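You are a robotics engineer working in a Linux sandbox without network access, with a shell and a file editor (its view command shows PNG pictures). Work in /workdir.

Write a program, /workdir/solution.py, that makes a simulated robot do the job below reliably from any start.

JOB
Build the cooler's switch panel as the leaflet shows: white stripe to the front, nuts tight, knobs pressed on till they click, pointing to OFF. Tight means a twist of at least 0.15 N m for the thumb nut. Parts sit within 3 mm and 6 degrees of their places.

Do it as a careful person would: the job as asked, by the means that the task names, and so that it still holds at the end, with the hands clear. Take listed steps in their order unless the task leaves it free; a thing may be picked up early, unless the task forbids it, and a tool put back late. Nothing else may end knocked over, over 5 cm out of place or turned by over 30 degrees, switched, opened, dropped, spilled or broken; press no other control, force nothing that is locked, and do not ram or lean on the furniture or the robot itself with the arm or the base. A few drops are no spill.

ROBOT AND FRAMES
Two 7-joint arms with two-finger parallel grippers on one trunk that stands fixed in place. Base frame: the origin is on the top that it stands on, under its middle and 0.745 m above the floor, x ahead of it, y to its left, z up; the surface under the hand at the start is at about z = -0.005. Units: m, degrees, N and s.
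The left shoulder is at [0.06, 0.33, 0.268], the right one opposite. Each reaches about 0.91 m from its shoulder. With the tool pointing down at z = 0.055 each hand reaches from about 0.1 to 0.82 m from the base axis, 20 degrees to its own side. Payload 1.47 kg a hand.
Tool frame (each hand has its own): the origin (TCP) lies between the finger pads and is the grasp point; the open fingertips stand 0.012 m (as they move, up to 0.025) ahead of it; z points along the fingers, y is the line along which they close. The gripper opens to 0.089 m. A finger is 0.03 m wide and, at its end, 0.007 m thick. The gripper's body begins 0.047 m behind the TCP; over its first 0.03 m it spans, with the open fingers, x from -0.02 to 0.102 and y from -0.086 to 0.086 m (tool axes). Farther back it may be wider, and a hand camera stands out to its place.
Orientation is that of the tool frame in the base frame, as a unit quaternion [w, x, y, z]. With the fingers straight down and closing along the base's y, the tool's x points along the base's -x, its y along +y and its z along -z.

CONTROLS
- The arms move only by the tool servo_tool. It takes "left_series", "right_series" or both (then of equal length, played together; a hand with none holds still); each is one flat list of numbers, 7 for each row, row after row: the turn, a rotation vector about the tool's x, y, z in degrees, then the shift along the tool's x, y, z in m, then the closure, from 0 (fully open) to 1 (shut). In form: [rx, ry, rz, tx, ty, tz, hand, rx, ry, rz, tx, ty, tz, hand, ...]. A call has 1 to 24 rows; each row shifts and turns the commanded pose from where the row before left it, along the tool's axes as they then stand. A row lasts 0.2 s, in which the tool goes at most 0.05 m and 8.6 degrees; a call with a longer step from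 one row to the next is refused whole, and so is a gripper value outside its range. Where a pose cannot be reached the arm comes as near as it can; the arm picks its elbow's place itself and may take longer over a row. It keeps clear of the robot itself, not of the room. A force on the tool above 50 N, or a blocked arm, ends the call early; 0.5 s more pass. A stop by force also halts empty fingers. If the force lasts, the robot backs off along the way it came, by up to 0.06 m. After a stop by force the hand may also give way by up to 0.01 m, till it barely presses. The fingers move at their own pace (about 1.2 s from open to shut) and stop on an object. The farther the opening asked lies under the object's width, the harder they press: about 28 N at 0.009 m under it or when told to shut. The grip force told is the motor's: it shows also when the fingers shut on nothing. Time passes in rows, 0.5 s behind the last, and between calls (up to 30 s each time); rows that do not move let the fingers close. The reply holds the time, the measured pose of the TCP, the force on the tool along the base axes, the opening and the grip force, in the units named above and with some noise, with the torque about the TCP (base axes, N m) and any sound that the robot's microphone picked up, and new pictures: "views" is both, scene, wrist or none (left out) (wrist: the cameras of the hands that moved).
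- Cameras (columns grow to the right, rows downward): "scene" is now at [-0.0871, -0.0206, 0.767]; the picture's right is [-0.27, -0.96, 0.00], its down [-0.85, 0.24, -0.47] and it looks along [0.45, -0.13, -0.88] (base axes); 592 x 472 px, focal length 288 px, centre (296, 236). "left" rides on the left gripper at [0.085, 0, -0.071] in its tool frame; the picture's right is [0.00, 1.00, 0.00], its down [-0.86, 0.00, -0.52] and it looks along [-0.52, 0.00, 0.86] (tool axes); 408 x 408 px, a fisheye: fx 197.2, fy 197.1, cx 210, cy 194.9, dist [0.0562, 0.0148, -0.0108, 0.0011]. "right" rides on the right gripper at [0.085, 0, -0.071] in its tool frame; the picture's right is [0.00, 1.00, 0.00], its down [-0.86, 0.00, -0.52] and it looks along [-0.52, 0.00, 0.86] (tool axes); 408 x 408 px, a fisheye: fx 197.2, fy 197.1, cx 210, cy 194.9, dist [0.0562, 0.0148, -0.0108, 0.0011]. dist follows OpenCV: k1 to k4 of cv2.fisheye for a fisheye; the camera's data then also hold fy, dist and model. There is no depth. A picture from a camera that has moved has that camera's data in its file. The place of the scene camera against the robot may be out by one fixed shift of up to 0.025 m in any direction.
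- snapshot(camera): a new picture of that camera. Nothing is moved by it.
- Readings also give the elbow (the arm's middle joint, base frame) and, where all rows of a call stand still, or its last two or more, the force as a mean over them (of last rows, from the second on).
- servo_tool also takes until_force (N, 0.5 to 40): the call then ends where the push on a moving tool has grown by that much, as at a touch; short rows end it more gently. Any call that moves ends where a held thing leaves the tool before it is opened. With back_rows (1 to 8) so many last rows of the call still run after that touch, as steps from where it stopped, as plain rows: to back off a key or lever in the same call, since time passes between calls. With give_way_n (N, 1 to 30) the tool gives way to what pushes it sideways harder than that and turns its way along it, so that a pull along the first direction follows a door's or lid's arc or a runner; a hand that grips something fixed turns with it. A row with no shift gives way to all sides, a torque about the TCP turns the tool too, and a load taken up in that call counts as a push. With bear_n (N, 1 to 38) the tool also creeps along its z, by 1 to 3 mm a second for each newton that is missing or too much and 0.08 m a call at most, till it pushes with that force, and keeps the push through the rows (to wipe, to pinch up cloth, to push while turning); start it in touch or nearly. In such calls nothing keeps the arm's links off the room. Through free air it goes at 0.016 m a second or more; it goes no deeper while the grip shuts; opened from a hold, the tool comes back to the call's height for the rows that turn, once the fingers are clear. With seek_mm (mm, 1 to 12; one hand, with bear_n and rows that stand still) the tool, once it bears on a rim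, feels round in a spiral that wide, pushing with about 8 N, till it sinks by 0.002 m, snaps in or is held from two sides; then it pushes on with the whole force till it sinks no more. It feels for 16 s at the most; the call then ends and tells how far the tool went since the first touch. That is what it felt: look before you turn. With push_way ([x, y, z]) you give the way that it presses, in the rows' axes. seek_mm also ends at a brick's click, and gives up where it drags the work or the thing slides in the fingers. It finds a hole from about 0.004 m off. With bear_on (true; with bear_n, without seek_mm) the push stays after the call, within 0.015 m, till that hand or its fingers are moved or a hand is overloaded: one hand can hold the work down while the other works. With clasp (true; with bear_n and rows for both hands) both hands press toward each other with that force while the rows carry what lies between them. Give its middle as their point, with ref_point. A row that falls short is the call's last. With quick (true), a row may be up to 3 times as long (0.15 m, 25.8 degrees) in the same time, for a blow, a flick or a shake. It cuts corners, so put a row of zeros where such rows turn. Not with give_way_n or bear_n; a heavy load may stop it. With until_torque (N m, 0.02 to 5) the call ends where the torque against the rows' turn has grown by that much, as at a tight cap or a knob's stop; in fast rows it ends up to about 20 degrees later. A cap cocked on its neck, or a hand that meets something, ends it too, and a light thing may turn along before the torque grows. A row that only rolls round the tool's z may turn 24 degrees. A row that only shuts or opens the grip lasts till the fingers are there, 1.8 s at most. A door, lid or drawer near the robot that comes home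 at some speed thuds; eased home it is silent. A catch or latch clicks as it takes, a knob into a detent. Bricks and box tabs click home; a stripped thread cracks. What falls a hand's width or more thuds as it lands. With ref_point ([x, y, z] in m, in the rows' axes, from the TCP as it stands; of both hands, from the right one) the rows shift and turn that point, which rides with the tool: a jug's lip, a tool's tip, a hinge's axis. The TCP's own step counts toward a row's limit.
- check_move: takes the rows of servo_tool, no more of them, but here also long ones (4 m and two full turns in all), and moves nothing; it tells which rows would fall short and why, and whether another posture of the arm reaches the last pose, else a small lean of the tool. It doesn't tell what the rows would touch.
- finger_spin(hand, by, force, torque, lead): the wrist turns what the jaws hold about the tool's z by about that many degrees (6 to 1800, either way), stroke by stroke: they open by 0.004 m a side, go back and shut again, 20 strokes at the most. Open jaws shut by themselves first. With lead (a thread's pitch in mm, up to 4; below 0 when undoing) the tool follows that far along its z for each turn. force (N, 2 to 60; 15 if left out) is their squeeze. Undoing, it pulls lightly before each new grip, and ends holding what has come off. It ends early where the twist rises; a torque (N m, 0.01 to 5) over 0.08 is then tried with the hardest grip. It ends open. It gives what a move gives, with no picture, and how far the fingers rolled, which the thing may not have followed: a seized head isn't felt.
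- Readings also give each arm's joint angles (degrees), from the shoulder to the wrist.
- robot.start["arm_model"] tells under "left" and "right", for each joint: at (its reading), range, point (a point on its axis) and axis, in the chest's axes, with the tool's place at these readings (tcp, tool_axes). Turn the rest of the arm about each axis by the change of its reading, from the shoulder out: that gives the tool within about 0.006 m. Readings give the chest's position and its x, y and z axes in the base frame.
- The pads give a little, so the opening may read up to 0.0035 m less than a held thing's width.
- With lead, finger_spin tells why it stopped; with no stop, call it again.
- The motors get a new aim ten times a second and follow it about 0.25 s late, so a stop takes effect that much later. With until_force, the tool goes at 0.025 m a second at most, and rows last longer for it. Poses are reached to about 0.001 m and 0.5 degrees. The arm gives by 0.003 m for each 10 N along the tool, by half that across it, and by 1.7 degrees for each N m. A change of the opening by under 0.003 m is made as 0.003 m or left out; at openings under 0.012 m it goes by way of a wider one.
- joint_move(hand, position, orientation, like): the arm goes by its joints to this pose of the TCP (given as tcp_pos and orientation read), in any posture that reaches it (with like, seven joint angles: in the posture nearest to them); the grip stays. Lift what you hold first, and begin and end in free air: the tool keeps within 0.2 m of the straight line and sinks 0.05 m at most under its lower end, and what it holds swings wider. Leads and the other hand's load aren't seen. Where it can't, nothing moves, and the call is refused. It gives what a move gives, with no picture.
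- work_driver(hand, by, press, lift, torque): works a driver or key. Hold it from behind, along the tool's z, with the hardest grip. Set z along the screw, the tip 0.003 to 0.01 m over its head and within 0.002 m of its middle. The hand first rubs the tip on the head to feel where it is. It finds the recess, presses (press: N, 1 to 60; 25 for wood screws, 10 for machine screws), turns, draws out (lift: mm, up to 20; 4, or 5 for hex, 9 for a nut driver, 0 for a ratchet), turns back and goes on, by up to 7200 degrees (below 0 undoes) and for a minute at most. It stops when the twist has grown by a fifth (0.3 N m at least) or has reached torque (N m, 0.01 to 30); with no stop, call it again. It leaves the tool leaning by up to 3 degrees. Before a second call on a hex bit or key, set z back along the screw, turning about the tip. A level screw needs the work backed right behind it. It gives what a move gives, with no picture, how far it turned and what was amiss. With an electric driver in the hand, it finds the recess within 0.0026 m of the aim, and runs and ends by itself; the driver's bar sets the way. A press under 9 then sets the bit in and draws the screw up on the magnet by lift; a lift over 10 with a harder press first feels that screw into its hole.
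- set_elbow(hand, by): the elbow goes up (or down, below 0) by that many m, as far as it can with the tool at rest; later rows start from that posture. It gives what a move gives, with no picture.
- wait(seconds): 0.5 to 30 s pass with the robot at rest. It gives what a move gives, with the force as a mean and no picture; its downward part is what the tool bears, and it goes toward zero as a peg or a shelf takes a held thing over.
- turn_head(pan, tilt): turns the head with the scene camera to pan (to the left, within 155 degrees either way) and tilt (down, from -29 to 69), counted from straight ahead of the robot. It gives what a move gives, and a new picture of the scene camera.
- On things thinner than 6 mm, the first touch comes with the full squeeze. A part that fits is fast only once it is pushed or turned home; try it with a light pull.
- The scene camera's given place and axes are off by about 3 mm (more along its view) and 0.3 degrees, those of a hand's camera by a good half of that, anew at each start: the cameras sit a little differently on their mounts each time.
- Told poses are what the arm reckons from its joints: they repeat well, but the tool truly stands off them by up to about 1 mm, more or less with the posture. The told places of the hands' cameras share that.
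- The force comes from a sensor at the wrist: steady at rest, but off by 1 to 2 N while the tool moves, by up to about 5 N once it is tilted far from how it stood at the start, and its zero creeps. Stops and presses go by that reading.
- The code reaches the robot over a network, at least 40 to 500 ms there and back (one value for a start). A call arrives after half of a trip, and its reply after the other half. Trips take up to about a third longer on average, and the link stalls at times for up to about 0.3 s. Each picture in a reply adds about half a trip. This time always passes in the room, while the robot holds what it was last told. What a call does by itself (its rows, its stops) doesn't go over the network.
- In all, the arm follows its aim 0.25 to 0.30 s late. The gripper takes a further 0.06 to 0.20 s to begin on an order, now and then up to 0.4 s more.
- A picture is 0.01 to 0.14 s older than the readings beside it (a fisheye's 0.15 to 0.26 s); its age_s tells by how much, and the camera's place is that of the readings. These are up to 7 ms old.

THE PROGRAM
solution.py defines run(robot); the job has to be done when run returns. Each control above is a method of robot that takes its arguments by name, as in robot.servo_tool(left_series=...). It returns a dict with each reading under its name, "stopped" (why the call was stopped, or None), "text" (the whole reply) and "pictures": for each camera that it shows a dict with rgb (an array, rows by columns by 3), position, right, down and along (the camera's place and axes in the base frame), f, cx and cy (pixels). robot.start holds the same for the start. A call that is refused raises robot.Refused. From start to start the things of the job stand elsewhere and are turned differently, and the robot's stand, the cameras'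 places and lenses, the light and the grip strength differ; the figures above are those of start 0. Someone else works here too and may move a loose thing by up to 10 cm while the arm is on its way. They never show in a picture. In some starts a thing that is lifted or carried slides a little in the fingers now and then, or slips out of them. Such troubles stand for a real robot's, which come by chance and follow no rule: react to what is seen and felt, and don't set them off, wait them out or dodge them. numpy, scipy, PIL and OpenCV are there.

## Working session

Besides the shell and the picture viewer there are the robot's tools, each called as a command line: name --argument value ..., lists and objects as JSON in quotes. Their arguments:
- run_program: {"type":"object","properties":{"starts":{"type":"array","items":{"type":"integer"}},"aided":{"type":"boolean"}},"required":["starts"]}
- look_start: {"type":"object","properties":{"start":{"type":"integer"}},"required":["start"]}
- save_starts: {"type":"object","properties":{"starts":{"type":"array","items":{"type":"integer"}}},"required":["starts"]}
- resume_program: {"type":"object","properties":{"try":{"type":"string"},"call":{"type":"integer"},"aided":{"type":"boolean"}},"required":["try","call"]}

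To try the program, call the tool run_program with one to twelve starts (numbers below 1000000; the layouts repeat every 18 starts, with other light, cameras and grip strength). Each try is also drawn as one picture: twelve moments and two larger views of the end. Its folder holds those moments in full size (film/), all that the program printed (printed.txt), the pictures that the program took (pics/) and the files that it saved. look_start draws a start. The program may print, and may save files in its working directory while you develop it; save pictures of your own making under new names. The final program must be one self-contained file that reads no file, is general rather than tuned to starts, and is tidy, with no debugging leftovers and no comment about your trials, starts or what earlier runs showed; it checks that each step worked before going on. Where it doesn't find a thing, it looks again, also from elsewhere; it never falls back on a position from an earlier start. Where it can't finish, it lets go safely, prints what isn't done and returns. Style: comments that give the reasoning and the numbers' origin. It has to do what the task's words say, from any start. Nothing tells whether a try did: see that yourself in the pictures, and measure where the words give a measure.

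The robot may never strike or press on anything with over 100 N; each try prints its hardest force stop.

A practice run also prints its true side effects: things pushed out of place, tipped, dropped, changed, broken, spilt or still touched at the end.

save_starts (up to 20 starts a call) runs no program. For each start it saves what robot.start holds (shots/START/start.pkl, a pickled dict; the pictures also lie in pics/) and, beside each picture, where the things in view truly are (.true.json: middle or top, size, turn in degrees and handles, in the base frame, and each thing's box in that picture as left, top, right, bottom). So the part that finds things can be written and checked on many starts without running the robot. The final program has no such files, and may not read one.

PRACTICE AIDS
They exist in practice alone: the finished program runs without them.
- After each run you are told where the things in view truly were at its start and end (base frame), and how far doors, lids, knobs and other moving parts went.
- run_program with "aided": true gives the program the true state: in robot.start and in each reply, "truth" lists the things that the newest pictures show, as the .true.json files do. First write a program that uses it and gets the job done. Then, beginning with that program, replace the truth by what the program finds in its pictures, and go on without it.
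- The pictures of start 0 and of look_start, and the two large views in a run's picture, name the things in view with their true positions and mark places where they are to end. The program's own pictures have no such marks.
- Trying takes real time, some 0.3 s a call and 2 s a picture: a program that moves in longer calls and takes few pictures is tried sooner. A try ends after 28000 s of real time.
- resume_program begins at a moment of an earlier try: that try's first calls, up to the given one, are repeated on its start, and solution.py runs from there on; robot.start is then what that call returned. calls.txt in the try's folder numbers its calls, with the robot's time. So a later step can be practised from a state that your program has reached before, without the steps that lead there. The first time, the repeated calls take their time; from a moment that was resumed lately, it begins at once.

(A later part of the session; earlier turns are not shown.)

View /tmp/a.png

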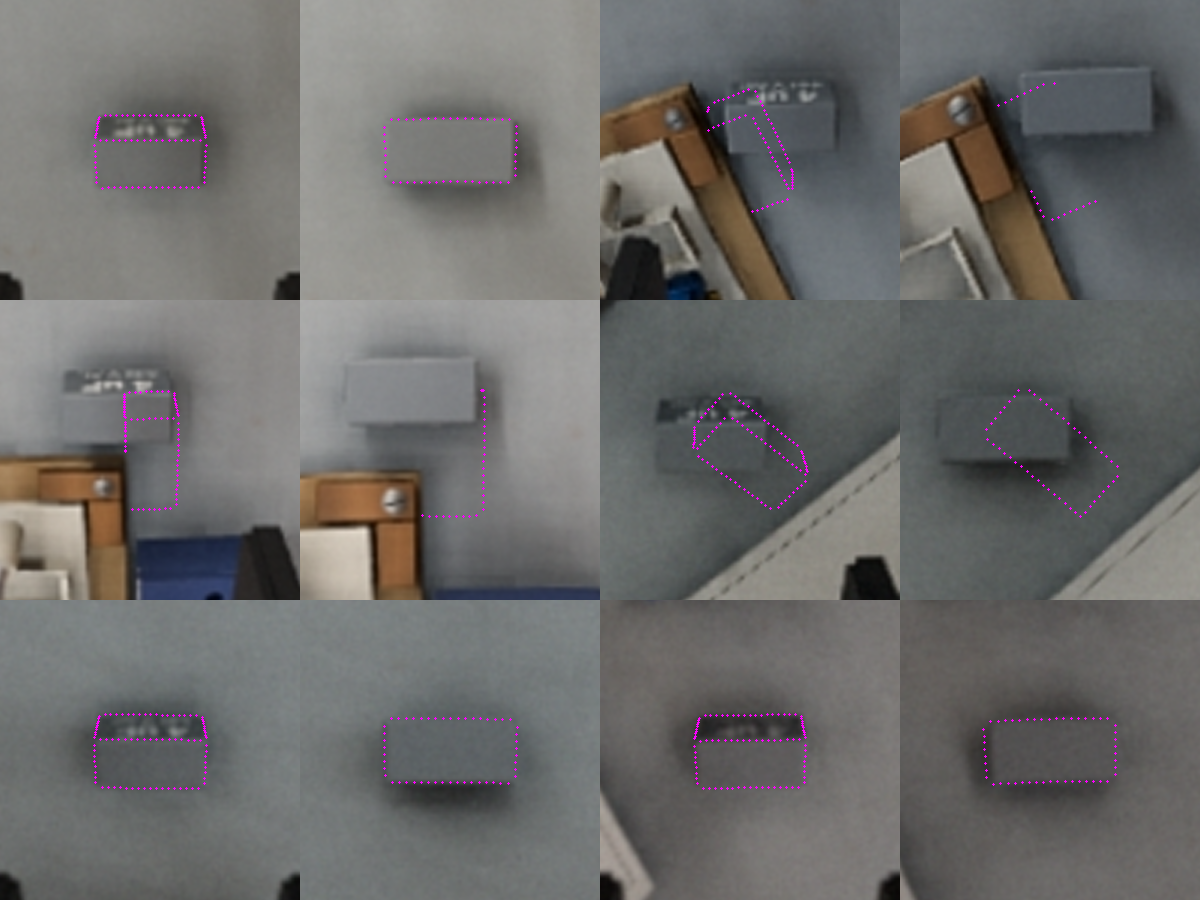

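```bash
cd /workdir && wc -l src/* && cat src/a_head.py src/b_shape.py src/c_models.py
```

```text
  102 src/a_head.py
  139 src/b_shape.py
   67 src/c_models.py
  416 src/d_vision.py
  109 src/e_body.py
  329 src/f_arm.py
   88 src/g_survey.py
  143 src/h_parts.py
  166 src/i_plan.py
  294 src/j_work.py
 1853 total
"""Builds the cooler's switch panel in the leaflet's order."""
import itertools
from collections import namedtuple
from contextlib import suppress
from functools import partial
from operator import itemgetter

import cv2
import numpy as np
from scipy.sparse.csgraph import dijkstra
from scipy.spatial import Delaunay
from scipy.spatial.distance import cdist
from scipy.spatial.transform import Rotation

MM = 0.001
UP = np.array([0.0, 0.0, 1.0])
HEXAGON = np.array([[np.cos(a), np.sin(a), 0] for a in np.radians([0, 180, 60, 240, 120, 300])])
first = itemgetter(0)


class Trouble(Exception):
    """A step did not go as meant; the message says what was seen or felt."""


class NoWay(Trouble):
    """A move was not begun, because it could not be made safely."""


class Slip(Trouble):
    """A held part slid in the fingers or fell out of them."""


# ----------------------------------------------------------------------------
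# Poses: 4 x 4 matrices, metres and degrees
# ----------------------------------------------------------------------------

def turn(axis, degrees):
    """Rotation matrices about axis 0, 1 or 2."""
    a = np.radians(degrees)
    i, j = (axis + 1) % 3, (axis + 2) % 3
    m = np.zeros(np.shape(a) + (3, 3))
    m[..., axis, axis] = 1
    m[..., i, i] = m[..., j, j] = np.cos(a)
    m[..., j, i] = np.sin(a)
    m[..., i, j] = -np.sin(a)
    return m


def pose(place=(0, 0, 0), rotation=None, yaw=0.0):
    m = np.eye(4)
    m[:3, :3] = turn(2, yaw) if rotation is None else rotation
    m[:3, 3] = place
    return m


def inverse(m):
    return pose(-m[:3, :3].T @ m[:3, 3], m[:3, :3].T)


def apply(m, points):
    return np.asarray(points) @ m[:3, :3].T + m[:3, 3]


def shifted(m, by):
    return pose(m[:3, 3] + by, m[:3, :3])


def nudged(m, step):
    """m shifted by step[:3] and turned about its own origin by step[3:] (radians)."""
    return pose(m[:3, 3] + step[:3], cv2.Rodrigues(np.array(step[3:], float))[0] @ m[:3, :3])


def yaw_of(m):
    return np.degrees(np.arctan2(m[1, 0], m[0, 0]))


def lean_of(m):
    return np.degrees(np.arccos(np.clip(m[2, 2], -1, 1)))


def upright(m):
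    return lean_of(m) < 20


def wrap(degrees, period=360.0):
    return (degrees + period / 2) % period - period / 2


def norm(v):
    return np.sqrt(np.sum(np.square(v), axis=-1))


def unit(v):
    return v / (norm(v)[..., None] + 1e-12)


def apart(a, b):
    """Distance and angle between two poses."""
    cos = (np.trace(a[:3, :3].T @ b[:3, :3]) - 1) / 2
    return norm(a[:3, 3] - b[:3, 3]), np.degrees(np.arccos(np.clip(cos, -1, 1)))


# ----------------------------------------------------------------------------
# Shapes: boxes and upright cylinders, used both for seeing and for clearance
# ----------------------------------------------------------------------------

# Colours of top faces as the cameras show them once the bench is scaled to a grey of 115.
# A solid of 'any' colour only takes up room: its outline is not looked for.
COLOURS = {
    'bench': (115, 115, 115), 'any': (110, 100, 90), 'blue': (28, 68, 114), 'black': (34, 33, 33),
    'yellow': (156, 122, 28), 'red': (120, 28, 24), 'green': (40, 82, 42), 'brass': (115, 78, 20),
    'navy': (66, 76, 110), 'white': (176, 171, 167), 'cream': (155, 152, 142), 'wood': (122, 95, 63),
    'steel': (170, 165, 160), 'grey': (104, 105, 109), 'slate': (62, 63, 66), 'hole': (14, 14, 14),
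}
LABELS = list(COLOURS)
# A second round of labels stands for upright faces, which get two thirds of the light.
PALETTE = np.array([np.multiply(colour, light) for light in (1, 0.65) for colour in COLOURS.values()], np.float32)


def box(colour, x0, x1, y0, y1, z0, z1):
    return colour, (x0, y0, z0), (x1, y1, z1), False, 0


def cyl(colour, radius, z0, z1, x=0, y=0, bore=0):
    return colour, (x - radius, y - radius, z0), (x + radius, y + radius, z1), True, bore


class Shape:
    """A rigid thing made of solids, which are given in millimetres."""

    def __init__(self, *solids):
        colour, low, high, is_round, bore = zip(*solids)
        low, high = np.array(low) * MM, np.array(high) * MM
        self.solids = solids
        self.label = np.array([LABELS.index(c) for c in colour])
        self.centre, self.half = (low + high) / 2, np.abs(high - low) / 2
        self.round, self.bore = np.array(is_round), np.array(bore) * MM
        self.low, self.high = (self.centre - self.half).min(0), (self.centre + self.half).max(0)
        self.middle = (self.low + self.high) / 2
        self.size = norm(self.high - self.middle)
        self._rims = None

    def rims(self):
        """Points along all sharp edges, about 2 mm apart, with their tangents."""
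        if self._rims is None:
            points, tangents = [], []
            for c, h, is_round, bore in zip(self.centre, self.half, self.round, self.bore):
                for side in (1, -1) if h[2] > 0.3 * MM else (1,):
                    for r in [r for r in (h[0], bore) if is_round and r > 0]:
                        a = np.linspace(0, 2 * np.pi, int(np.clip(r / MM * 3, 12, 48)), False)
                        points.append(c + np.c_[r * np.cos(a), r * np.sin(a), 0 * a + side * h[2]])
                        tangents.append(np.c_[-np.sin(a), np.cos(a), 0 * a])
                    for axis, other in itertools.product(range(3), (1, -1)):
                        if is_round or h[axis] < 0.9 * MM:
                            continue
                        count = int(np.clip(h[axis] / MM, 1, 40))
                        u = np.tile(np.insert([float(other), side], axis, 0), (count, 1))
                        u[:, axis] = np.linspace(-1, 1, count + 2)[1:-1]
                        points.append(c + u * h)
                        tangents.append(np.tile(np.eye(3)[axis], (count, 1)))
            self._rims = np.concatenate(points), np.concatenate(tangents)
        return self._rims

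    def outline(self, eye):
        """The rims plus the cylinders' flanks as they are seen from eye."""
        points, tangents = ([a] for a in self.rims())
        for c, h in zip(self.centre[self.round], self.half[self.round]):
            across = unit(np.array([c[1] - eye[1], eye[0] - c[0], 0])) * h[0]
            rise = np.linspace(-1, 1, int(h[2] / MM) + 2)[1:-1, None] * h[2] * UP
            points += [c + across + rise, c - across + rise]
            tangents.append(np.tile(UP, (2 * len(rise), 1)))
        return np.concatenate(points), np.concatenate(tangents)

    def cast(self, eye, points, grow=0.0):
        """First hit of the rays eye -> points: its label (0 for none) and its share of the way."""
        o = (eye - self.centre).astype(np.float32)
        d = (points - eye).astype(np.float32) + np.float32(1e-9)
        h = (self.half + grow).astype(np.float32)
        mid, span = -o.T[:, None] / d.T[..., None], h.T[:, None] / np.abs(d.T[..., None])
        near, far = (mid - span).max(0), (mid + span).min(0)
        k = self.round
        if k.any():
            flat = (d[:, :2] ** 2).sum(1)[:, None]
            closest = -(d[:, :2] @ o[k, :2].T) / flat
            miss = (d[:, :1] * o[k, 1] - d[:, 1:2] * o[k, 0]) ** 2 / flat
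            outer = np.sqrt(np.maximum(h[k, 0] ** 2 - miss, 0) / flat)
            inner = np.sqrt(np.maximum(self.bore[k] ** 2 - miss, 0) / flat)
            enter = np.maximum(near[:, k], closest - outer)
            near[:, k] = np.where(np.abs(enter - closest) < inner, closest + inner, enter)
            far[:, k] = np.minimum(far[:, k], closest + outer)
        near[(near >= far) | (near <= 0)] = np.inf
        share = near.min(1)
        return np.where(np.isfinite(share), self.label[near.argmin(1)], 0), share

    def lit(self, eye, points, up):
        """Like cast, but faces that don't look up get the labels of their shaded colours."""
        label, share = self.cast(eye, points)
        hit = label > LABELS.index('any')
        ends = eye + (points[hit] - eye) * share[hit, None]
        label[hit] += len(LABELS) * (self.distance(ends + 0.04 * MM * up) < 0.02 * MM)
        return label, share

    def distance(self, points):
        """Signed distance of points from the nearest solid."""
        rel = np.abs(points[..., None, :] - self.centre)
        d = rel - self.half
        k = self.round
        d[..., k, 0] = norm(rel[..., k, :2]) - self.half[k, 0]
        d[..., k, 1] = -1
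        return (norm(np.maximum(d, 0)) + np.minimum(d.max(-1), 0)).min(-1)


class Thing:
    """A shape somewhere in the room; its pose is None while it has not been found."""

    def __init__(self, name, shape, at=None):
        self.name, self.shape, self.pose = name, shape, at

    @property
    def middle(self):
        return apply(self.pose, self.shape.middle)

    def gap(self, centres, radii, enough=0.07):
        """Room between this thing and each ball; more than enough is not worked out."""
        local = apply(inverse(self.pose), centres)
        gaps = norm(local - np.clip(local, self.shape.low, self.shape.high))
        close = gaps - radii < enough
        gaps[close] = self.shape.distance(local[close])
        return gaps - radii

    def cast(self, eye, points, grow=0.0):
        """Like Shape.cast, in the base frame."""
        label, share = np.zeros(len(points), int), np.full(len(points), np.inf)
        way = self.middle - eye
        near = way @ way - (unit(points - eye) @ way) ** 2 < (self.shape.size + 2 * grow) ** 2
        if near.any():
            back = inverse(self.pose)
            label[near], share[near] = self.shape.cast(apply(back, eye), apply(back, points[near]), grow)
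        return label, share


# ----------------------------------------------------------------------------
# The panel's parts, measured in millimetres from close pictures.  Each has its
# origin under its middle; on the chassis x runs to the right and y to the back.
# ----------------------------------------------------------------------------

def switch_shape(colour):
    return Shape(box(colour, -14.7, 14.7, -12.7, 12.7, 0, 21), cyl(colour, 4.7, 21, 27.4), cyl('white', 3, 27.4, 40),
                 *[box('brass', x - 2.1, x + 2.1, 12.7, 21, 4.6, 5.1) for x in (-7.5, 0, 7.5)])


def switch_frame(colour, x):
    return [box(colour, x - 18.5, x + 18.5, -16.5, -13.6, 11, 17.4),
            *[box(colour, x + s * 15.7, x + s * 18.5, -13.6, 13.6, 11, 17.4) for s in (1, -1)],
            *[box(colour, x + s * 11.1, x + s * 18.5, 13.6, 16.5, 11, 17.4) for s in (1, -1)]]


SEATS = (box('cream', -147.8, 147.8, -28.8, 28.8, 6, 11),
         *switch_frame('blue', -72), *switch_frame('black', 0), *switch_frame('yellow', 72),
         cyl('red', 11.4, 11, 17.3, x=-36, bore=8.5), cyl('green', 12.4, 11, 17.3, x=36, bore=9.5),
         box('cream', -122, -98, -21, 21, 11, 19), box('cream', 102, 118, -18, 18, 11, 23),
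         *[s for x in (-137, 137) for s in (cyl('cream', 6, 11, 34, x=x), cyl('steel', 2.8, 34, 55, x=x))])
CHASSIS_IN_JIG = Shape(box('wood', -162.5, 162.5, -43.5, 43.5, 0, 6), *SEATS)
# The chassis has 2 mm of play in its jig, so the jig's own outline is left out of fine measures.
CHASSIS = Shape(box('any', -163, 163, -44, 44, 0, 5.9), box('wood', -160, 160, -41, 41, 0, 6), *SEATS)
PLATE = Shape(box('navy', -148, 148, -29, 29, 0, 26), box('white', -144, 144, -29.2, -29, 8.5, 16.7),
              *[cyl('hole', r, 25.9, 26.1, x=x) for x, r in
                ((-137, 3.4), (-72, 5.7), (-36, 6.75), (0, 5.7), (36, 7.2), (72, 5.7), (137, 3.4))])
LAMP = Shape(cyl('red', 7.7, 0, 12), cyl('red', 5.75, 12, 29.8))
FUSE = Shape(cyl('green', 8.8, 0, 12.8), cyl('green', 6.45, 12.8, 30.5))
CAPACITOR = Shape(box('grey', -8.6, 8.6, -17.6, 17.6, 0, 21))
NUT = Shape(cyl('brass', 7, 0, 5), cyl('brass', 10.8, 5, 14.2), cyl('hole', 3, 14.1, 14.3))
KNOB = Shape(cyl('white', 19, 0, 17.3), box('red', -1.2, 1.2, 4.3, 16.7, 17.7, 17.9))

# What stands out of the face plate for a nut and for a knob, with the plate around it.
PLATE_TOP = (box('any', -26, 26, -26, 26, -3, -2), cyl('navy', 20, -3, -1.5))
STUD = Shape(cyl('steel', 2.8, 0, 18), *PLATE_TOP)
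SHAFT = Shape(cyl('white', 3, 0, 13), *PLATE_TOP)

# The leaflet is a tent card.  Its origin is the middle of its face's foot, from
# where the face leans back; all that lies behind the face counts as solid.
LEAFLET_FACE = Shape(box('white', -210, 210, 0, 0.1, 0, 308))
LEAFLET = Shape(box('white', -213, 213, -3, 20, -5, 312), box('white', -213, 213, 0, 170, 0, 200))
LEAFLET_LEAN = pose(rotation=turn(0, -30))
# The wall, from the line behind the chassis.  From about 0.35 m to the right it carries a
# shelf on tapering brackets; room is left for brackets all along it.
WALL = Shape(box('wood', -3000, 3000, 0, 1000, -100, 2000),
             *[box('wood', 230, 3000, -depth, 0, z, 2000) for depth, z in ((40, 570), (90, 660), (150, 710), (255, 745))])

# The wide open fingers' pads and tips in the tool frame, as their camera sees them.
PADS = Shape(*[solid for s in (1, -1) for solid in (
    box('hole', -13.8, 13.8, s * 44.2, s * 46.2, -30, 11.1), box('hole', -14.6, 14.6, s * 46.2, s * 52.2, -30, 11.9),
    box('any', 0, 20, s * 45, s * 56, -30, 0), box('any', -20, 20, s * 41, s * 56, -40, -28))])


def fingertip(gap):
    """How far the tips stand ahead of the TCP: the fingers swing on 55 mm links."""
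    return np.sqrt(0.055 ** 2 - (gap / 2 - 0.009) ** 2) - 0.0298


def finger_shape(gap):
    g, tip = gap / 2 / MM, fingertip(gap) / MM
    return Shape(*[solid for s in (1, -1) for solid in (
        box('hole', -15, 15, s * g, s * (g + 7), tip - 38, tip),
        box('hole', -15, 15, s * (g + 2), s * (g + 12), tip - 45, tip - 18),
        box('hole', -18, 18, s * g, s * (g + 40), tip - 75, tip - 38))])
```

```bash
cd /workdir && cat src/d_vision.py src/e_body.py
```

```text
# ----------------------------------------------------------------------------
# Pictures
# ----------------------------------------------------------------------------

def camera_of(picture):
    axes = np.c_[picture['right'], picture['down'], picture['along']]
    return pose(picture['position'], Rotation.from_matrix(axes).as_matrix())


def sample(image, uv):
    uv = np.asarray(uv, np.float32)
    return cv2.remap(image, uv[..., 0], uv[..., 1], cv2.INTER_CUBIC, borderMode=cv2.BORDER_REPLICATE)


class View:
    """One picture, with its camera's pose and with what stood in its way at the time."""

    def __init__(self, picture, told, arm, screens=(), neighbours=(), centres=np.zeros((0, 3)), radii=np.zeros(0)):
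        self.picture, self.told, self.arm = picture, told, arm
        self.screens, self.neighbours, self.centres, self.radii = screens, neighbours, centres, radii
        self._rgb = None

    @property
    def rgb(self):
        if self._rgb is None:
            self._rgb = cv2.GaussianBlur(np.asarray(self.picture['rgb'], np.float32), (0, 0), 0.6)
        return self._rgb

    @property
    def camera(self):
        return self.told @ self.arm.lens_error if self.arm else self.told

    @property
    def eye(self):
        return self.camera[:3, 3]

    def pixels(self, local):
        """Pixels of points that are given in the camera's own frame."""
        p = self.picture
        radius = norm(local[..., :2]) + 1e-12
        if p.get('model') == 'fisheye':
            angle = np.minimum(np.arctan2(radius, local[..., 2]), 1.5)
            scale = angle * np.polyval([*p['dist'][::-1], 1], angle ** 2) / radius
        else:
            scale = 1 / np.maximum(local[..., 2], 1e-3)
        # The told centre counts from the first pixel's corner, OpenCV from its middle.
        return local[..., :2] * scale[..., None] * [p['f'], p.get('fy', p['f'])] + [p['cx'] - 0.5, p['cy'] - 0.5]

    def project(self, points):
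        return self.pixels(apply(inverse(self.camera), points))

    def around(self, subject):
        """The low things that may stand before or behind a shape, the subject."""
        return [thing for thing in self.neighbours
                if subject not in (None, STUD, SHAFT, thing.shape) and thing.pose is not None]

    def backdrop(self, points, subject):
        """The colour labels along the rays through some points, if the subject were not there."""
        labels, nearest = np.zeros(len(points), int), np.full(len(points), np.inf)
        for thing in self.around(subject):
            label, share = thing.cast(self.eye, points)
            labels, nearest = np.where(share < nearest, label, labels), np.minimum(share, nearest)
        return labels

    def shows(self, points, subject=None, grow=1.5 * MM):
        """Whether points, which may be those of a subject, are in plain view."""
        uv, eye = self.project(points), self.eye
        size = np.array(np.shape(self.picture['rgb'])[1::-1])
        ok = ((uv > 4) & (uv < size - 5)).all(-1)
        if self.arm:
            # The fisheye's corners are black and the gripper fills its lowest quarter.
            ok &= (norm(uv - size / 2) < 205) & (uv[..., 1] < self.picture['cy'] + 100)
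        for screen in (*self.screens, *self.around(subject)):
            if screen.pose is not None and screen.shape is not subject:
                ok[ok] = screen.cast(eye, points[ok], grow)[1] >= 1
        rays, balls = points[ok] - eye, self.centres - eye
        along = np.clip(unit(rays) @ balls.T, 0, None)
        ok[ok] = ~((norm(balls) ** 2 - along ** 2 < (self.radii + grow) ** 2) & (along < norm(rays)[:, None])).any(1)
        return ok

    def bench_colour(self, point, subject):
        """The usual colour of the bare bench within 0.1 m of a point."""
        around = point + np.mgrid[-0.1:0.1:14j, -0.1:0.1:14j, 0:1].reshape(3, -1).T
        shown = self.shows(around, subject) & (self.backdrop(around, subject) == 0)
        rgb = sample(self.rgb, self.project(around)[None])[0]
        return np.maximum(np.median(rgb[shown] if shown.any() else rgb, 0), 1)


# ----------------------------------------------------------------------------
# Finding: pictures are laid together into a chart of the bench from above
# ----------------------------------------------------------------------------

def tint(rgb, bench):
    """Colours against the bench's, as lightness and two hues.  Shade only changes the first."""
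    r, g, b = np.moveaxis(np.log((np.maximum(rgb, 0) / bench + 0.2) / 1.2), -1, 0)
    return np.stack([(r + g + b) / 3, r - g, (r + g) / 2 - b], -1).astype(np.float32)


TINTS = tint(PALETTE, PALETTE[0])


def blurred(image, width):
    return cv2.GaussianBlur(np.asarray(image, np.float32), (0, 0), width)


class Chart:
    """A level slice through the things on the bench, in which all views agree on them."""
    CELL = 3 * MM

    def __init__(self, views, height, centre=(0.3, 0.0), span=(0.66, 1.08)):
        rows, columns = (2 * np.array(span) / (4 * self.CELL)).astype(int)
        self.corner = np.array([centre[0] - span[0], centre[1] - span[1], height])
        size = (4 * columns, 4 * rows)
        coarse = self.points(np.stack(np.mgrid[:rows, :columns], -1) * 4 + 1.5)
        total, self.weight = np.zeros((*size[::-1], 3), np.float32), np.full(size[::-1], 1e-9, np.float32)
        for view in views:
            shown = view.shows(coarse.reshape(-1, 3), grow=8 * MM).reshape(rows, columns)
            if shown.sum() < 30:
                continue
            sharpness = shown * (view.picture['f'] * (view.eye[2] - height) / norm(coarse - view.eye) ** 2) ** 2
            rgb = sample(view.rgb, cv2.resize(view.project(coarse), size))
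            tints = tint(rgb, cv2.resize(self.bench_colour(rgb[2::4, 2::4], sharpness), size))
            weight = cv2.resize(sharpness, size, interpolation=cv2.INTER_NEAREST)
            total += tints * weight[..., None]
            self.weight += weight
        self.tints = total / self.weight[..., None]

    @staticmethod
    def bench_colour(rgb, weight):
        """The bare bench's colour all over one view: the commonest colour, with its soft shadows."""
        logs = np.log(np.maximum(rgb, 0) + 10)

        def like(colour):
            off = logs - colour
            return (np.abs(off.mean(-1)) < 0.25) & (np.ptp(off, axis=-1) < 0.09) & (weight > 0)

        seen = logs[weight > 0]
        bare = max((like(c) for c in seen[::len(seen) // 25]), key=lambda mask: weight[mask].sum())
        usual = np.median(rgb[bare], 0)
        bare = like(np.log(usual + 10))[..., None] * np.ones(3)
        return (blurred(rgb * bare, 2.5) + 0.01 * usual) / (blurred(bare, 2.5) + 0.01) + 1e-3

    def points(self, cells):
        return self.corner + np.insert(np.asarray(cells, float), 2, 0, -1) * self.CELL

    def read(self, layer, points):
        cells = np.rint((points - self.corner)[..., :2] / self.CELL).astype(int)
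        cells = np.clip(cells, 0, np.array(self.weight.shape) - 1)
        return layer[cells[..., 0], cells[..., 1]]

    def likeness(self, shape, yaw=0.0, rim=3):
        """For each cell, how like the shape with a rim of bare bench it looks there (1 at best)."""
        n = int(norm(np.maximum(-shape.low, shape.high)[:2]) / self.CELL) + rim + 1
        grid = (self.points(np.stack(np.mgrid[-n:n + 1, -n:n + 1], -1)) - self.corner) @ turn(2, yaw)
        inside = ((grid >= shape.low) & (grid <= shape.high)).all(-1)
        label = np.zeros(inside.shape, int)
        label[inside] = shape.cast(20 * UP, grid[inside])[0]
        window = cv2.dilate(np.float32(label > 0), cv2.getStructuringElement(cv2.MORPH_ELLIPSE, (2 * rim + 1,) * 2))
        window = (window / window.sum())[..., None]
        pattern = blurred(TINTS[label], 0.8)
        mean = (pattern * window).sum((0, 1))

        def slide(image, kernel):
            return sum(cv2.filter2D(image[..., c], -1, kernel[..., c], borderType=cv2.BORDER_CONSTANT)
                       for c in range(kernel.shape[-1]))

        # Lin's concordance: 0 on any plain surface, and 1 only where the colours themselves agree.
        shared, plain = slide(self.tints, window * pattern), slide(self.tints, window * mean)
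        power = slide((self.tints ** 2).sum(-1, keepdims=True), window) + (window * pattern ** 2).sum()
        return 2 * (shared - plain) / (power - 2 * plain)

    def find(self, shape, yaws, where=True, rim=3):
        """The likeness and the pose of a shape where it fits best."""
        found = []
        for yaw in yaws:
            _, best, _, cell = cv2.minMaxLoc(self.likeness(shape, yaw, rim) * where)
            found.append((best, pose(self.points(cell[::-1]), yaw=yaw)))
        return max(found, key=first)

    def wall(self, chassis):
        """The pose of the line behind the chassis where the grey bench meets the reddish wall."""
        along, back = np.meshgrid(np.arange(-0.7, 0.7, 0.01), np.arange(0.25, 0.7, 0.005))
        found = []
        for yaw in np.arange(-14.0, 14.1):
            frame = chassis @ pose(yaw=yaw)
            points = apply(frame, np.dstack([along, back, 0 * back]))
            red, seen = np.clip(self.read(self.tints, points)[..., 1], 0, 0.15), self.read(self.weight, points) > 1
            step = ((red[6:] - red[:-6]) * seen[6:] * seen[:-6]).sum(1)
            step = np.convolve(step, np.ones(5), 'same')
            found.append((step.max(), frame @ pose([0, back[step.argmax() + 3, 0], 0])))
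        return max(found, key=first)[1]


# ----------------------------------------------------------------------------
# Measuring: fit a shape's outline to the edges in one or more pictures
# ----------------------------------------------------------------------------

def borders(view, shape, at):
    """Outline points where one colour meets another: points, pixels, normals, both labels."""
    eye = apply(inverse(at), view.eye)
    points, tangents = shape.outline(eye)
    pixel = norm(points - eye)[:, None] / view.picture['f']
    across = unit(np.cross(tangents, points - eye)) * pixel
    # Both colours have to be over a pixel wide, or blur would merge two edges.
    probes = np.concatenate([points + s * across for s in (-1.2, -0.1, 0.1, 1.2)])
    label = shape.lit(eye, probes, at[2, :3])[0]
    label[label == 0] = view.backdrop(apply(at, probes[label == 0]), shape)
    label = label.reshape(4, -1)
    keep = (label[0] == label[1]) & (label[1] != label[2]) & (label[2] == label[3])
    keep &= (label != LABELS.index('any')).all(0)
    keep[keep] = view.shows(apply(at, points[keep]), shape)
    points, tangents, across = points[keep], tangents[keep], across[keep]
    uv, ahead, beside = view.project(apply(at, np.array([points, points + tangents * 1e-4, points + across])))
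    normal = unit(ahead - uv)[:, ::-1] * [1, -1]
    normal *= np.sign(((beside - uv) * normal).sum(1))[:, None]
    return points, uv, normal, label[1, keep], label[2, keep]


def contrast(step, before, after):
    """How strongly colour steps (points x samples x 3) go the way their labels promise."""
    promised = PALETTE[after] - PALETTE[before]
    signed = np.einsum('nkc,nc->nk', step, unit(promised))
    # Between like colours the light decides which side is brighter.
    return np.where(norm(promised)[:, None] > 60, signed, np.abs(step.sum(-1)) / np.sqrt(3))


def match(view, shape, at, reach):
    """Seeks each border point's edge within reach pixels: points, normals, pixels, weights."""
    points, uv, normal, before, after = borders(view, shape, at)
    if not len(points):
        return points, normal, uv, np.zeros(0)
    offsets = np.arange(-reach - 1, reach + 1.01, 0.5)
    profile = sample(view.rgb, uv[:, None] + offsets[:, None] * normal[:, None])
    slope = contrast(profile[:, 2:] - profile[:, :-2], before, after)
    left, mid, right = slope[:, :-2], slope[:, 1:-1], slope[:, 2:]
    peak = (mid >= left) & (mid > right) & (mid > 0)
    best = (peak * mid * np.exp(-(offsets[2:-2] / reach) ** 2)).argmax(1)
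    left, mid, right, peak = (a[np.arange(len(best)), best] for a in (left, mid, right, peak))
    found = offsets[2:-2][best] + peak * 0.25 * (left - right) / np.minimum(left - 2 * mid + right, -1e-6)
    # Grain gives slopes of about 3 grey levels a pixel.
    weight = peak * np.clip((mid - 3) / 9, 0, 1)
    return points, normal, uv + found[:, None] * normal, weight


def misfit(view, matched, at, camera=None):
    points, normal, found, _ = matched
    local = apply(inverse(view.camera if camera is None else camera) @ at, points)
    return ((view.pixels(local) - found) * normal).sum(1)


def solve(residual, weight, spread, width):
    """One robust Gauss-Newton step; spread is each unknown's prior scatter (0 keeps it fixed)."""
    spread = np.asarray(spread, float)
    x, free = np.zeros(len(spread)), np.flatnonzero(spread)
    r0 = residual(x)
    slope = np.stack([(residual(1e-5 * np.eye(len(x))[i]) - r0) / 1e-5 for i in free], 1)
    for _ in range(5):
        weighted = slope.T * weight / (1 + ((r0 + slope @ x[free]) / width) ** 2) ** 2
        x[free] = -np.linalg.solve(weighted @ slope + np.diag(spread[free] ** -2), weighted @ r0)
    return x


ON_BENCH = (0.01, 0.01, 0, 0, 0, 0.3)
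LEVEL = (0.01, 0.01, 0.01, 0, 0, 0.3)
FREE = (0.01, 0.01, 0.01, 0.2, 0.2, 0.2)


def refine(views, shape, at, spread=ON_BENCH, reaches=(5, 3, 2, 2)):
    """The pose near at that fits best, and the share of the outline that is found there."""
    quality = 0.0
    for reach in reaches:
        matched = [match(v, shape, at, reach) for v in views]
        weight = np.concatenate([m[3] for m in matched])
        if weight.sum() < 6:
            return at, 0.0

        def residual(x):
            return np.concatenate([misfit(v, m, nudged(at, x)) for v, m in zip(views, matched)])

        x = solve(residual, weight, spread, reach / 2)
        quality = np.mean(np.sqrt(weight) * (np.abs(residual(x)) < 0.9))
        at = nudged(at, x)
    return at, quality


def find_leaflet(views, chassis):
    """The leaflet's pose: the place behind the chassis where its outline lies on the most edges."""
    u = np.linspace(0.04, 0.96, 12)[:, None]
    corners = np.array([[x, 0, z] for x, z in ((-0.21, 0), (0.21, 0), (0.21, LEAFLET.high[2]), (-0.21, LEAFLET.high[2]))])
    rim = np.concatenate([a + u * (b - a) for a, b in zip(corners, np.roll(corners, -1, 0))])
    inward = np.repeat([UP, [-1, 0, 0], -UP, [1, 0, 0]], len(u), 0) * 8 * MM
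    places = apply(chassis, np.mgrid[-0.25:0.25:0.01, 0.1:0.34:0.01, 0:1].reshape(3, -1).T)
    found = []
    for yaw in yaw_of(chassis) + np.arange(-18, 18.1, 3):
        frame = pose(yaw=yaw) @ LEAFLET_LEAN
        score = 0
        for view in views:
            inner, outer = (sample(view.rgb, view.project(places[:, None] + apply(frame, rim + s * inward))) for s in (1, -1))
            # The median along each side leaves out a hand that hangs before it.
            step = np.median(np.log((np.abs(inner) + 20) / (np.abs(outer) + 20)).reshape(len(places), 4, -1, 3), 2)
            score = score + np.minimum(norm(step), 0.25).sum(1)
        found += [(score[i], shifted(frame, places[i])) for i in np.argsort(-score)[:3]]
    found.sort(key=lambda f: -f[0])
    return max((refine(views, LEAFLET_FACE, at, reaches=(6, 4, 3, 2)) for _, at in found[:6]), key=lambda f: f[1])


def calibrate(views, arms, shape, at):
    """Finds how each hand camera really sits on its mount, and with that where the thing is.

    Views of the thing from all sides tell how a camera is turned, its own fingers tell where it is.
    """
    own = [View(dict(arm.picture, rgb=np.mean([v.picture['rgb'] for v in views if v.arm is arm], 0)), arm.mount, arm)
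           for arm in arms]
    for reach in (8, 5, 3, 2, 1.5):
        near = [match(v, PADS, np.eye(4), reach) for v in own]
        far = [match(v, shape, at, min(reach, 3)) for v in views]

        def residual(x):
            lens = {arm: nudged(arm.lens_error, step) for arm, step in zip(arms, x[6:].reshape(-1, 6))}
            places = [np.eye(4)] * len(own) + [nudged(at, x[:6])] * len(views)
            return np.concatenate([misfit(v, m, p, v.told @ lens[v.arm]) for v, m, p in zip(own + views, near + far, places)])

        weight = np.concatenate([3 * m[3] for m in near] + [m[3] for m in far])
        x = solve(residual, weight, LEVEL + (0.002, 0.002, 0.002, 0.003, 0.003, 0.003) * len(arms), reach / 2)
        at = nudged(at, x[:6])
        for arm, step in zip(arms, x[6:].reshape(-1, 6)):
            arm.lens_error = nudged(arm.lens_error, step)
    note('lens', *[np.r_[a.lens_error[:3, 3] * 1000, cv2.Rodrigues(a.lens_error[:3, :3])[0].ravel() * 57.3].round(2) for a in arms], at)  #D
    return at


def sketch(view, shape, at, points):
    """What rays through some points would meet of a shape on the bare bench: labels, places, tints."""
    eye, back = view.eye, inverse(at)
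    label, share = shape.lit(apply(back, eye), apply(back, points), at[2, :3])
    bare = label == 0
    floor = apply(at, shape.rims()[0])[:, 2].min() + 2 * MM
    share[bare] = (eye[2] - floor) / np.maximum(eye[2] - points[bare, 2], MM)
    ends, tints = eye + (points - eye) * share[:, None], TINTS[label]
    # A thing shades the bench around its foot.
    tints[bare, 0] = -0.25 * np.exp(-shape.distance(apply(back, ends[bare])) / 0.012)
    return label, ends, tints


def aim(views, shape, poses, span):
    """Shifts each of some poses at one place to where it explains the colours best: gains, poses."""
    cell, inner = shape.size / 12, 18
    outer = inner + int(span / cell) + 1
    steps = np.stack(np.mgrid[-outer:outer + 1, -outer:outer + 1, 0:1], -1)[:, :, 0] * cell
    grid = apply(poses[0], shape.middle) + steps
    core = grid[outer - inner:outer + inner + 1, outer - inner:outer + inner + 1]
    gains = np.zeros((len(poses), *[2 * (outer - inner) + 1] * 2))
    for view in views:
        seen = tint(sample(view.rgb, view.project(grid)), view.bench_colour(grid[outer, outer], shape))
        behind = TINTS[view.backdrop(grid.reshape(-1, 3), shape)].reshape(grid.shape)
        # The gain is the drop in squared error.  Gloss and blur leave the colours at about 0.7 of their strength.
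        layers = np.dstack([2 * seen, np.full(grid.shape[:2], -0.7), ((0.7 * behind - 2 * seen) * behind).sum(-1)])
        layers *= view.shows(grid.reshape(-1, 3), shape).reshape(*grid.shape[:2], 1)
        for gain, at in zip(gains, poses):
            label, _, tints = sketch(view, shape, at, core.reshape(-1, 3))
            patterns = np.c_[tints, (tints ** 2).sum(1), label > 0].reshape(*core.shape[:2], 5)
            gain += sum(cv2.matchTemplate(np.float32(layers[..., k]), np.float32(patterns[..., k]), cv2.TM_CCORR)
                        for k in range(5))
    shifts = steps[inner:-inner, inner:-inner].reshape(-1, 3)
    return gains.max((1, 2)), [shifted(at, shifts[gain.argmax()]) for gain, at in zip(gains, poses)]


def colours_about(view, shape, at, points):
    """Labels, promised tints, the backdrop's tints and seen colours along rays through points of a shape's frame."""
    label, ends, tints = sketch(view, shape, at, apply(at, points))
    shown, behind = view.shows(ends, shape), TINTS[view.backdrop(ends, shape)]
    return label[shown] % len(LABELS), tints[shown], behind[shown], sample(view.rgb, view.project(ends)[None])[0][shown]


def surroundings(shape):
    """Points scattered through the shape's box and 12 mm around it."""
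    rim = np.array([12, 12, 0]) * MM
    return np.random.default_rng(0).uniform(shape.low - rim, shape.high + rim, (500, 3))


def resemblance(views, shape, at):
    """How well the shape at a pose explains what the views show beyond the backdrop (1 at best)."""
    samples = []
    for view in views:
        label, promised, behind, rgb = colours_about(view, shape, at, surroundings(shape))
        bare = label == 0
        if min(bare.sum(), (~bare).sum()) > 8:
            seen = tint(rgb, view.bench_colour(apply(at, shape.middle), shape))
            seen, promised = seen - behind, promised - behind * ~bare[:, None]
            # The hand's own shadow darkens a thing and its surroundings alike.
            seen[:, 0] -= np.clip(np.median((seen - promised)[bare, 0]), -0.15, 0.15)
            samples.append((seen, promised, np.where(bare, 1 - bare.mean(), bare.mean())))
    if not samples:
        return 0.0
    a, b, w = map(np.concatenate, zip(*samples))
    plain = (w @ a) @ (w @ b) / w.sum()
    return 2 * (w @ (a * b).sum(1) - plain) / (w @ (a * a + b * b).sum(1) - 2 * plain)


def mark_evidence(views, shape, at, colour, otherwise):
    """Roughly how many pixels say that the shape's solids of one colour are where the pose puts them.

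    Pixels that show the colour that would be there otherwise count against; hidden ones don't count.
    """
    k, total = np.flatnonzero(shape.label == LABELS.index(colour)), 0.0
    spread = np.random.default_rng(0).uniform(-0.7, 0.7, (40, 1, 3))
    points = (shape.centre[k] + spread * shape.half[k]).reshape(-1, 3)
    plain = LABELS.index(otherwise)
    way = tint(PALETTE[shape.label[k[0]]], PALETTE[plain])
    for view in views:
        label, _, _, rgb = colours_about(view, shape, at, np.concatenate([points, surroundings(shape)]))
        if (label == plain).sum() > 10:
            found = tint(rgb[label == shape.label[k[0]]], np.maximum(np.median(rgb[label == plain], 0), 1))
            scale = view.picture['f'] / norm(view.eye - at[:3, 3]) * MM
            total += np.clip(found @ way / (way @ way) - 0.2, -0.2, 1).sum() * scale ** 2
    return total
# ----------------------------------------------------------------------------
# The robot's body: kinematics and a coat of balls for clearance
# ----------------------------------------------------------------------------

# Steps from joint to joint with all joints at zero, worked out from arm_model.
# The left arm is the right one's mirror image.
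SHOULDER = {'left': np.array([0.06, 0.33, 0.268]), 'right': np.array([0.06, -0.33, 0.268])}
SENSE = {'left': np.array([-1, 1, -1, 1, -1, 1, -1]), 'right': np.ones(7)}
STEPS = np.array([[0, 0, 0], [0, 0, 0], [0, 0, 293], [52.5, 0, 0], [-77.5, 0, 342.5], [0, 0, 0], [-76, 0, 97]]) * MM
TOOL_LENGTH = 0.1498
RANGES = np.array([[-175, 175], [-116, 118], [-175, 175], [-3, 181], [-175, 175], [-95, 178], [-175, 175]])

# Link (7 is the tool), centre and radius in mm, laid over pictures of the arms.
BALLS = np.array([
    (0, 0, 0, -255, 62), (0, 0, 0, -200, 48), (0, 0, 0, -150, 48), (0, 0, 0, -100, 50), (0, 0, 0, -50, 52),
    (0, 0, -15, 0, 55), (0, 0, 30, 0, 55),
    (1, 0, 70, 0, 54), (1, 0, 82, 60, 40), (1, 0, 72, 125, 50), (1, 0, 30, 135, 52), (1, 0, 0, 150, 52),
    (2, 0, 0, -80, 48), (2, 20, 0, -40, 50), (2, 52, 25, 0, 52), (2, 52, -25, 0, 50),
    (3, 0, -62, 0, 46), (3, -35, -70, 55, 36), (3, -75, -58, 115, 44), (3, -77, 0, 108, 50),
    (4, 0, 0, -175, 46), (4, 0, 0, -125, 46), (4, 0, -48, -70, 38), (4, 0, -55, 0, 40),
    (5, 0, 0, 0, 45), (5, -76, 0, -22, 46), (5, -76, 0, 15, 44), (5, -76, 0, 55, 42),
    (7, 0, 0, -145, 42), (7, 0, 0, -110, 42), (7, -38, 0, -97, 24), (7, 0, 30, -70, 24), (7, 0, -30, -70, 24),
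    (7, 90, 0, -86, 23), (7, 58, 0, -108, 14),
])
HAND = BALLS[BALLS[:, 0] == 7]
PILLAR = Shape(cyl('white', 64, 0, 22), cyl('white', 48, 0, 260), box('white', -105, 0, -28, 28, 15, 50))
FOOTPLATE = Shape(box('slate', -88, 78, -67, 67, -15, 0))
MAST = Shape(cyl('grey', 54, -15, 48), cyl('black', 44, 48, 85), box('black', -70, 68, -23, 23, 85, 104),
             cyl('black', 36, 88, 114, x=-78))
POLE = Shape(box('black', -16, 16, -16, 16, 0, 660), box('black', -100, 120, -110, 110, 640, 800))
POLE_POSE = pose([0, 0, 0.1], turn(1, -14))


def finger_balls(gap):
    """Rows like those of BALLS for the fingertips' corners, the fingers and the knuckles."""
    g, tip = gap / 2 / MM, fingertip(gap) / MM
    half = [(x, g + y, tip, 0) for x in (-15, -7.5, 0, 7.5, 15) for y in (0, 7)]
    half += [(x, g + 6, tip - z, 6) for x in (-10, 0, 10) for z in (24, 36)] + [(0, g * 0.6 + 36, -48, 22)]
    return np.array([(7, x, s * y, z, radius) for x, y, z, radius in half for s in (1, -1)])


def link_frames(side, joints):
    """Origins (..., 8, 3) and axes (..., 8, 3, 3) of the seven links and the tool."""
    joints = np.asarray(joints) * SENSE[side]
    origin, axes, origins, frames = SHOULDER[side], np.eye(3), [], []
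    for i in range(7):
        origin = origin + axes @ STEPS[i]
        axes = axes @ turn(2 - i % 2, joints[..., i])
        origins.append(np.broadcast_to(origin, axes.shape[:-1]))
        frames.append(axes)
    origins.append(origin + axes[..., 2] * TOOL_LENGTH)
    frames.append(axes * [-1, -1, 1])
    return np.stack(origins, -2), np.stack(frames, -3)


def tool_at(side, joints):
    origins, frames = link_frames(side, joints)
    return pose(origins[7], frames[7])


def ball_centres(side, joints, balls=BALLS):
    origins, frames = link_frames(side, joints)
    link, local = balls[:, 0].astype(int), balls[:, 1:4] * MM
    local[link < 7, 1] *= SENSE[side][0]
    return origins[..., link, :] + np.einsum('...nij,nj->...ni', frames[..., link, :, :], local)


def postures(side, tool, rolls=np.arange(-168, 169, 4.0)):
    """All joint sets that give a tool pose, solved exactly for a row of last-joint angles."""
    axes6 = (tool[:3, :3] * [-1, -1, 1]) @ turn(2, -rolls)
    wrist = tool[:3, 3] - tool[:3, 2] * TOOL_LENGTH - axes6 @ STEPS[6] - SHOULDER[side]
    upper, fore = STEPS[2] + STEPS[3], STEPS[4]

    def slope(v):
        return np.degrees(np.arctan2(v[..., 0], v[..., 2]))

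    found = []
    with np.errstate(invalid='ignore'):
        cos = (norm(wrist) ** 2 - norm(upper) ** 2 - norm(fore) ** 2) / (2 * norm(upper) * norm(fore))
        q4 = np.degrees(np.arccos(cos)) + slope(upper) - slope(fore)
        in4, in6 = turn(1, -q4) @ upper + fore, np.einsum('nji,nj->ni', axes6, wrist)
        bend = np.degrees(np.arcsin(-in6[:, 1] / in4[:, 0]))
        for q5 in (bend, 180 - bend):
            q6 = slope(np.einsum('nij,nj->ni', turn(2, -q5), in4)) - slope(in6)
            m = axes6 @ turn(1, -q6) @ turn(2, -q5) @ turn(1, -q4)
            for s in (1, -1):
                q1, q3 = np.degrees(np.arctan2([s * m[:, 1, 2], s * m[:, 2, 1]], [s * m[:, 0, 2], -s * m[:, 2, 0]]))
                found.append(np.c_[q1, s * np.degrees(np.arccos(m[:, 2, 2])), q3, q4, q5, q6, rolls])
        joints = wrap(np.concatenate(found))
    return joints[slack(joints) > 6] * SENSE[side]


def slack(joints):
    """Degrees left to the nearest joint's end."""
    return np.minimum(joints - RANGES[:, 0], RANGES[:, 1] - joints).min(-1)


def self_gap(centres):
    """Room between an arm's forearm and hand on one side and its pillar and upper arm on the other."""
    near, far = BALLS[:, 0] <= 1, BALLS[:, 0] >= 4
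    between = norm(centres[..., near, None, :] - centres[..., None, far, :])
    return (between - (BALLS[near, 4, None] + BALLS[far, 4]) * MM).min((-1, -2))


def downward(yaw, pitch=0.0):
    """Tool axes with the fingers down, the camera behind them, leaning ahead by pitch."""
    return turn(2, yaw) @ turn(1, -pitch) @ np.diag([-1.0, 1, -1])
```

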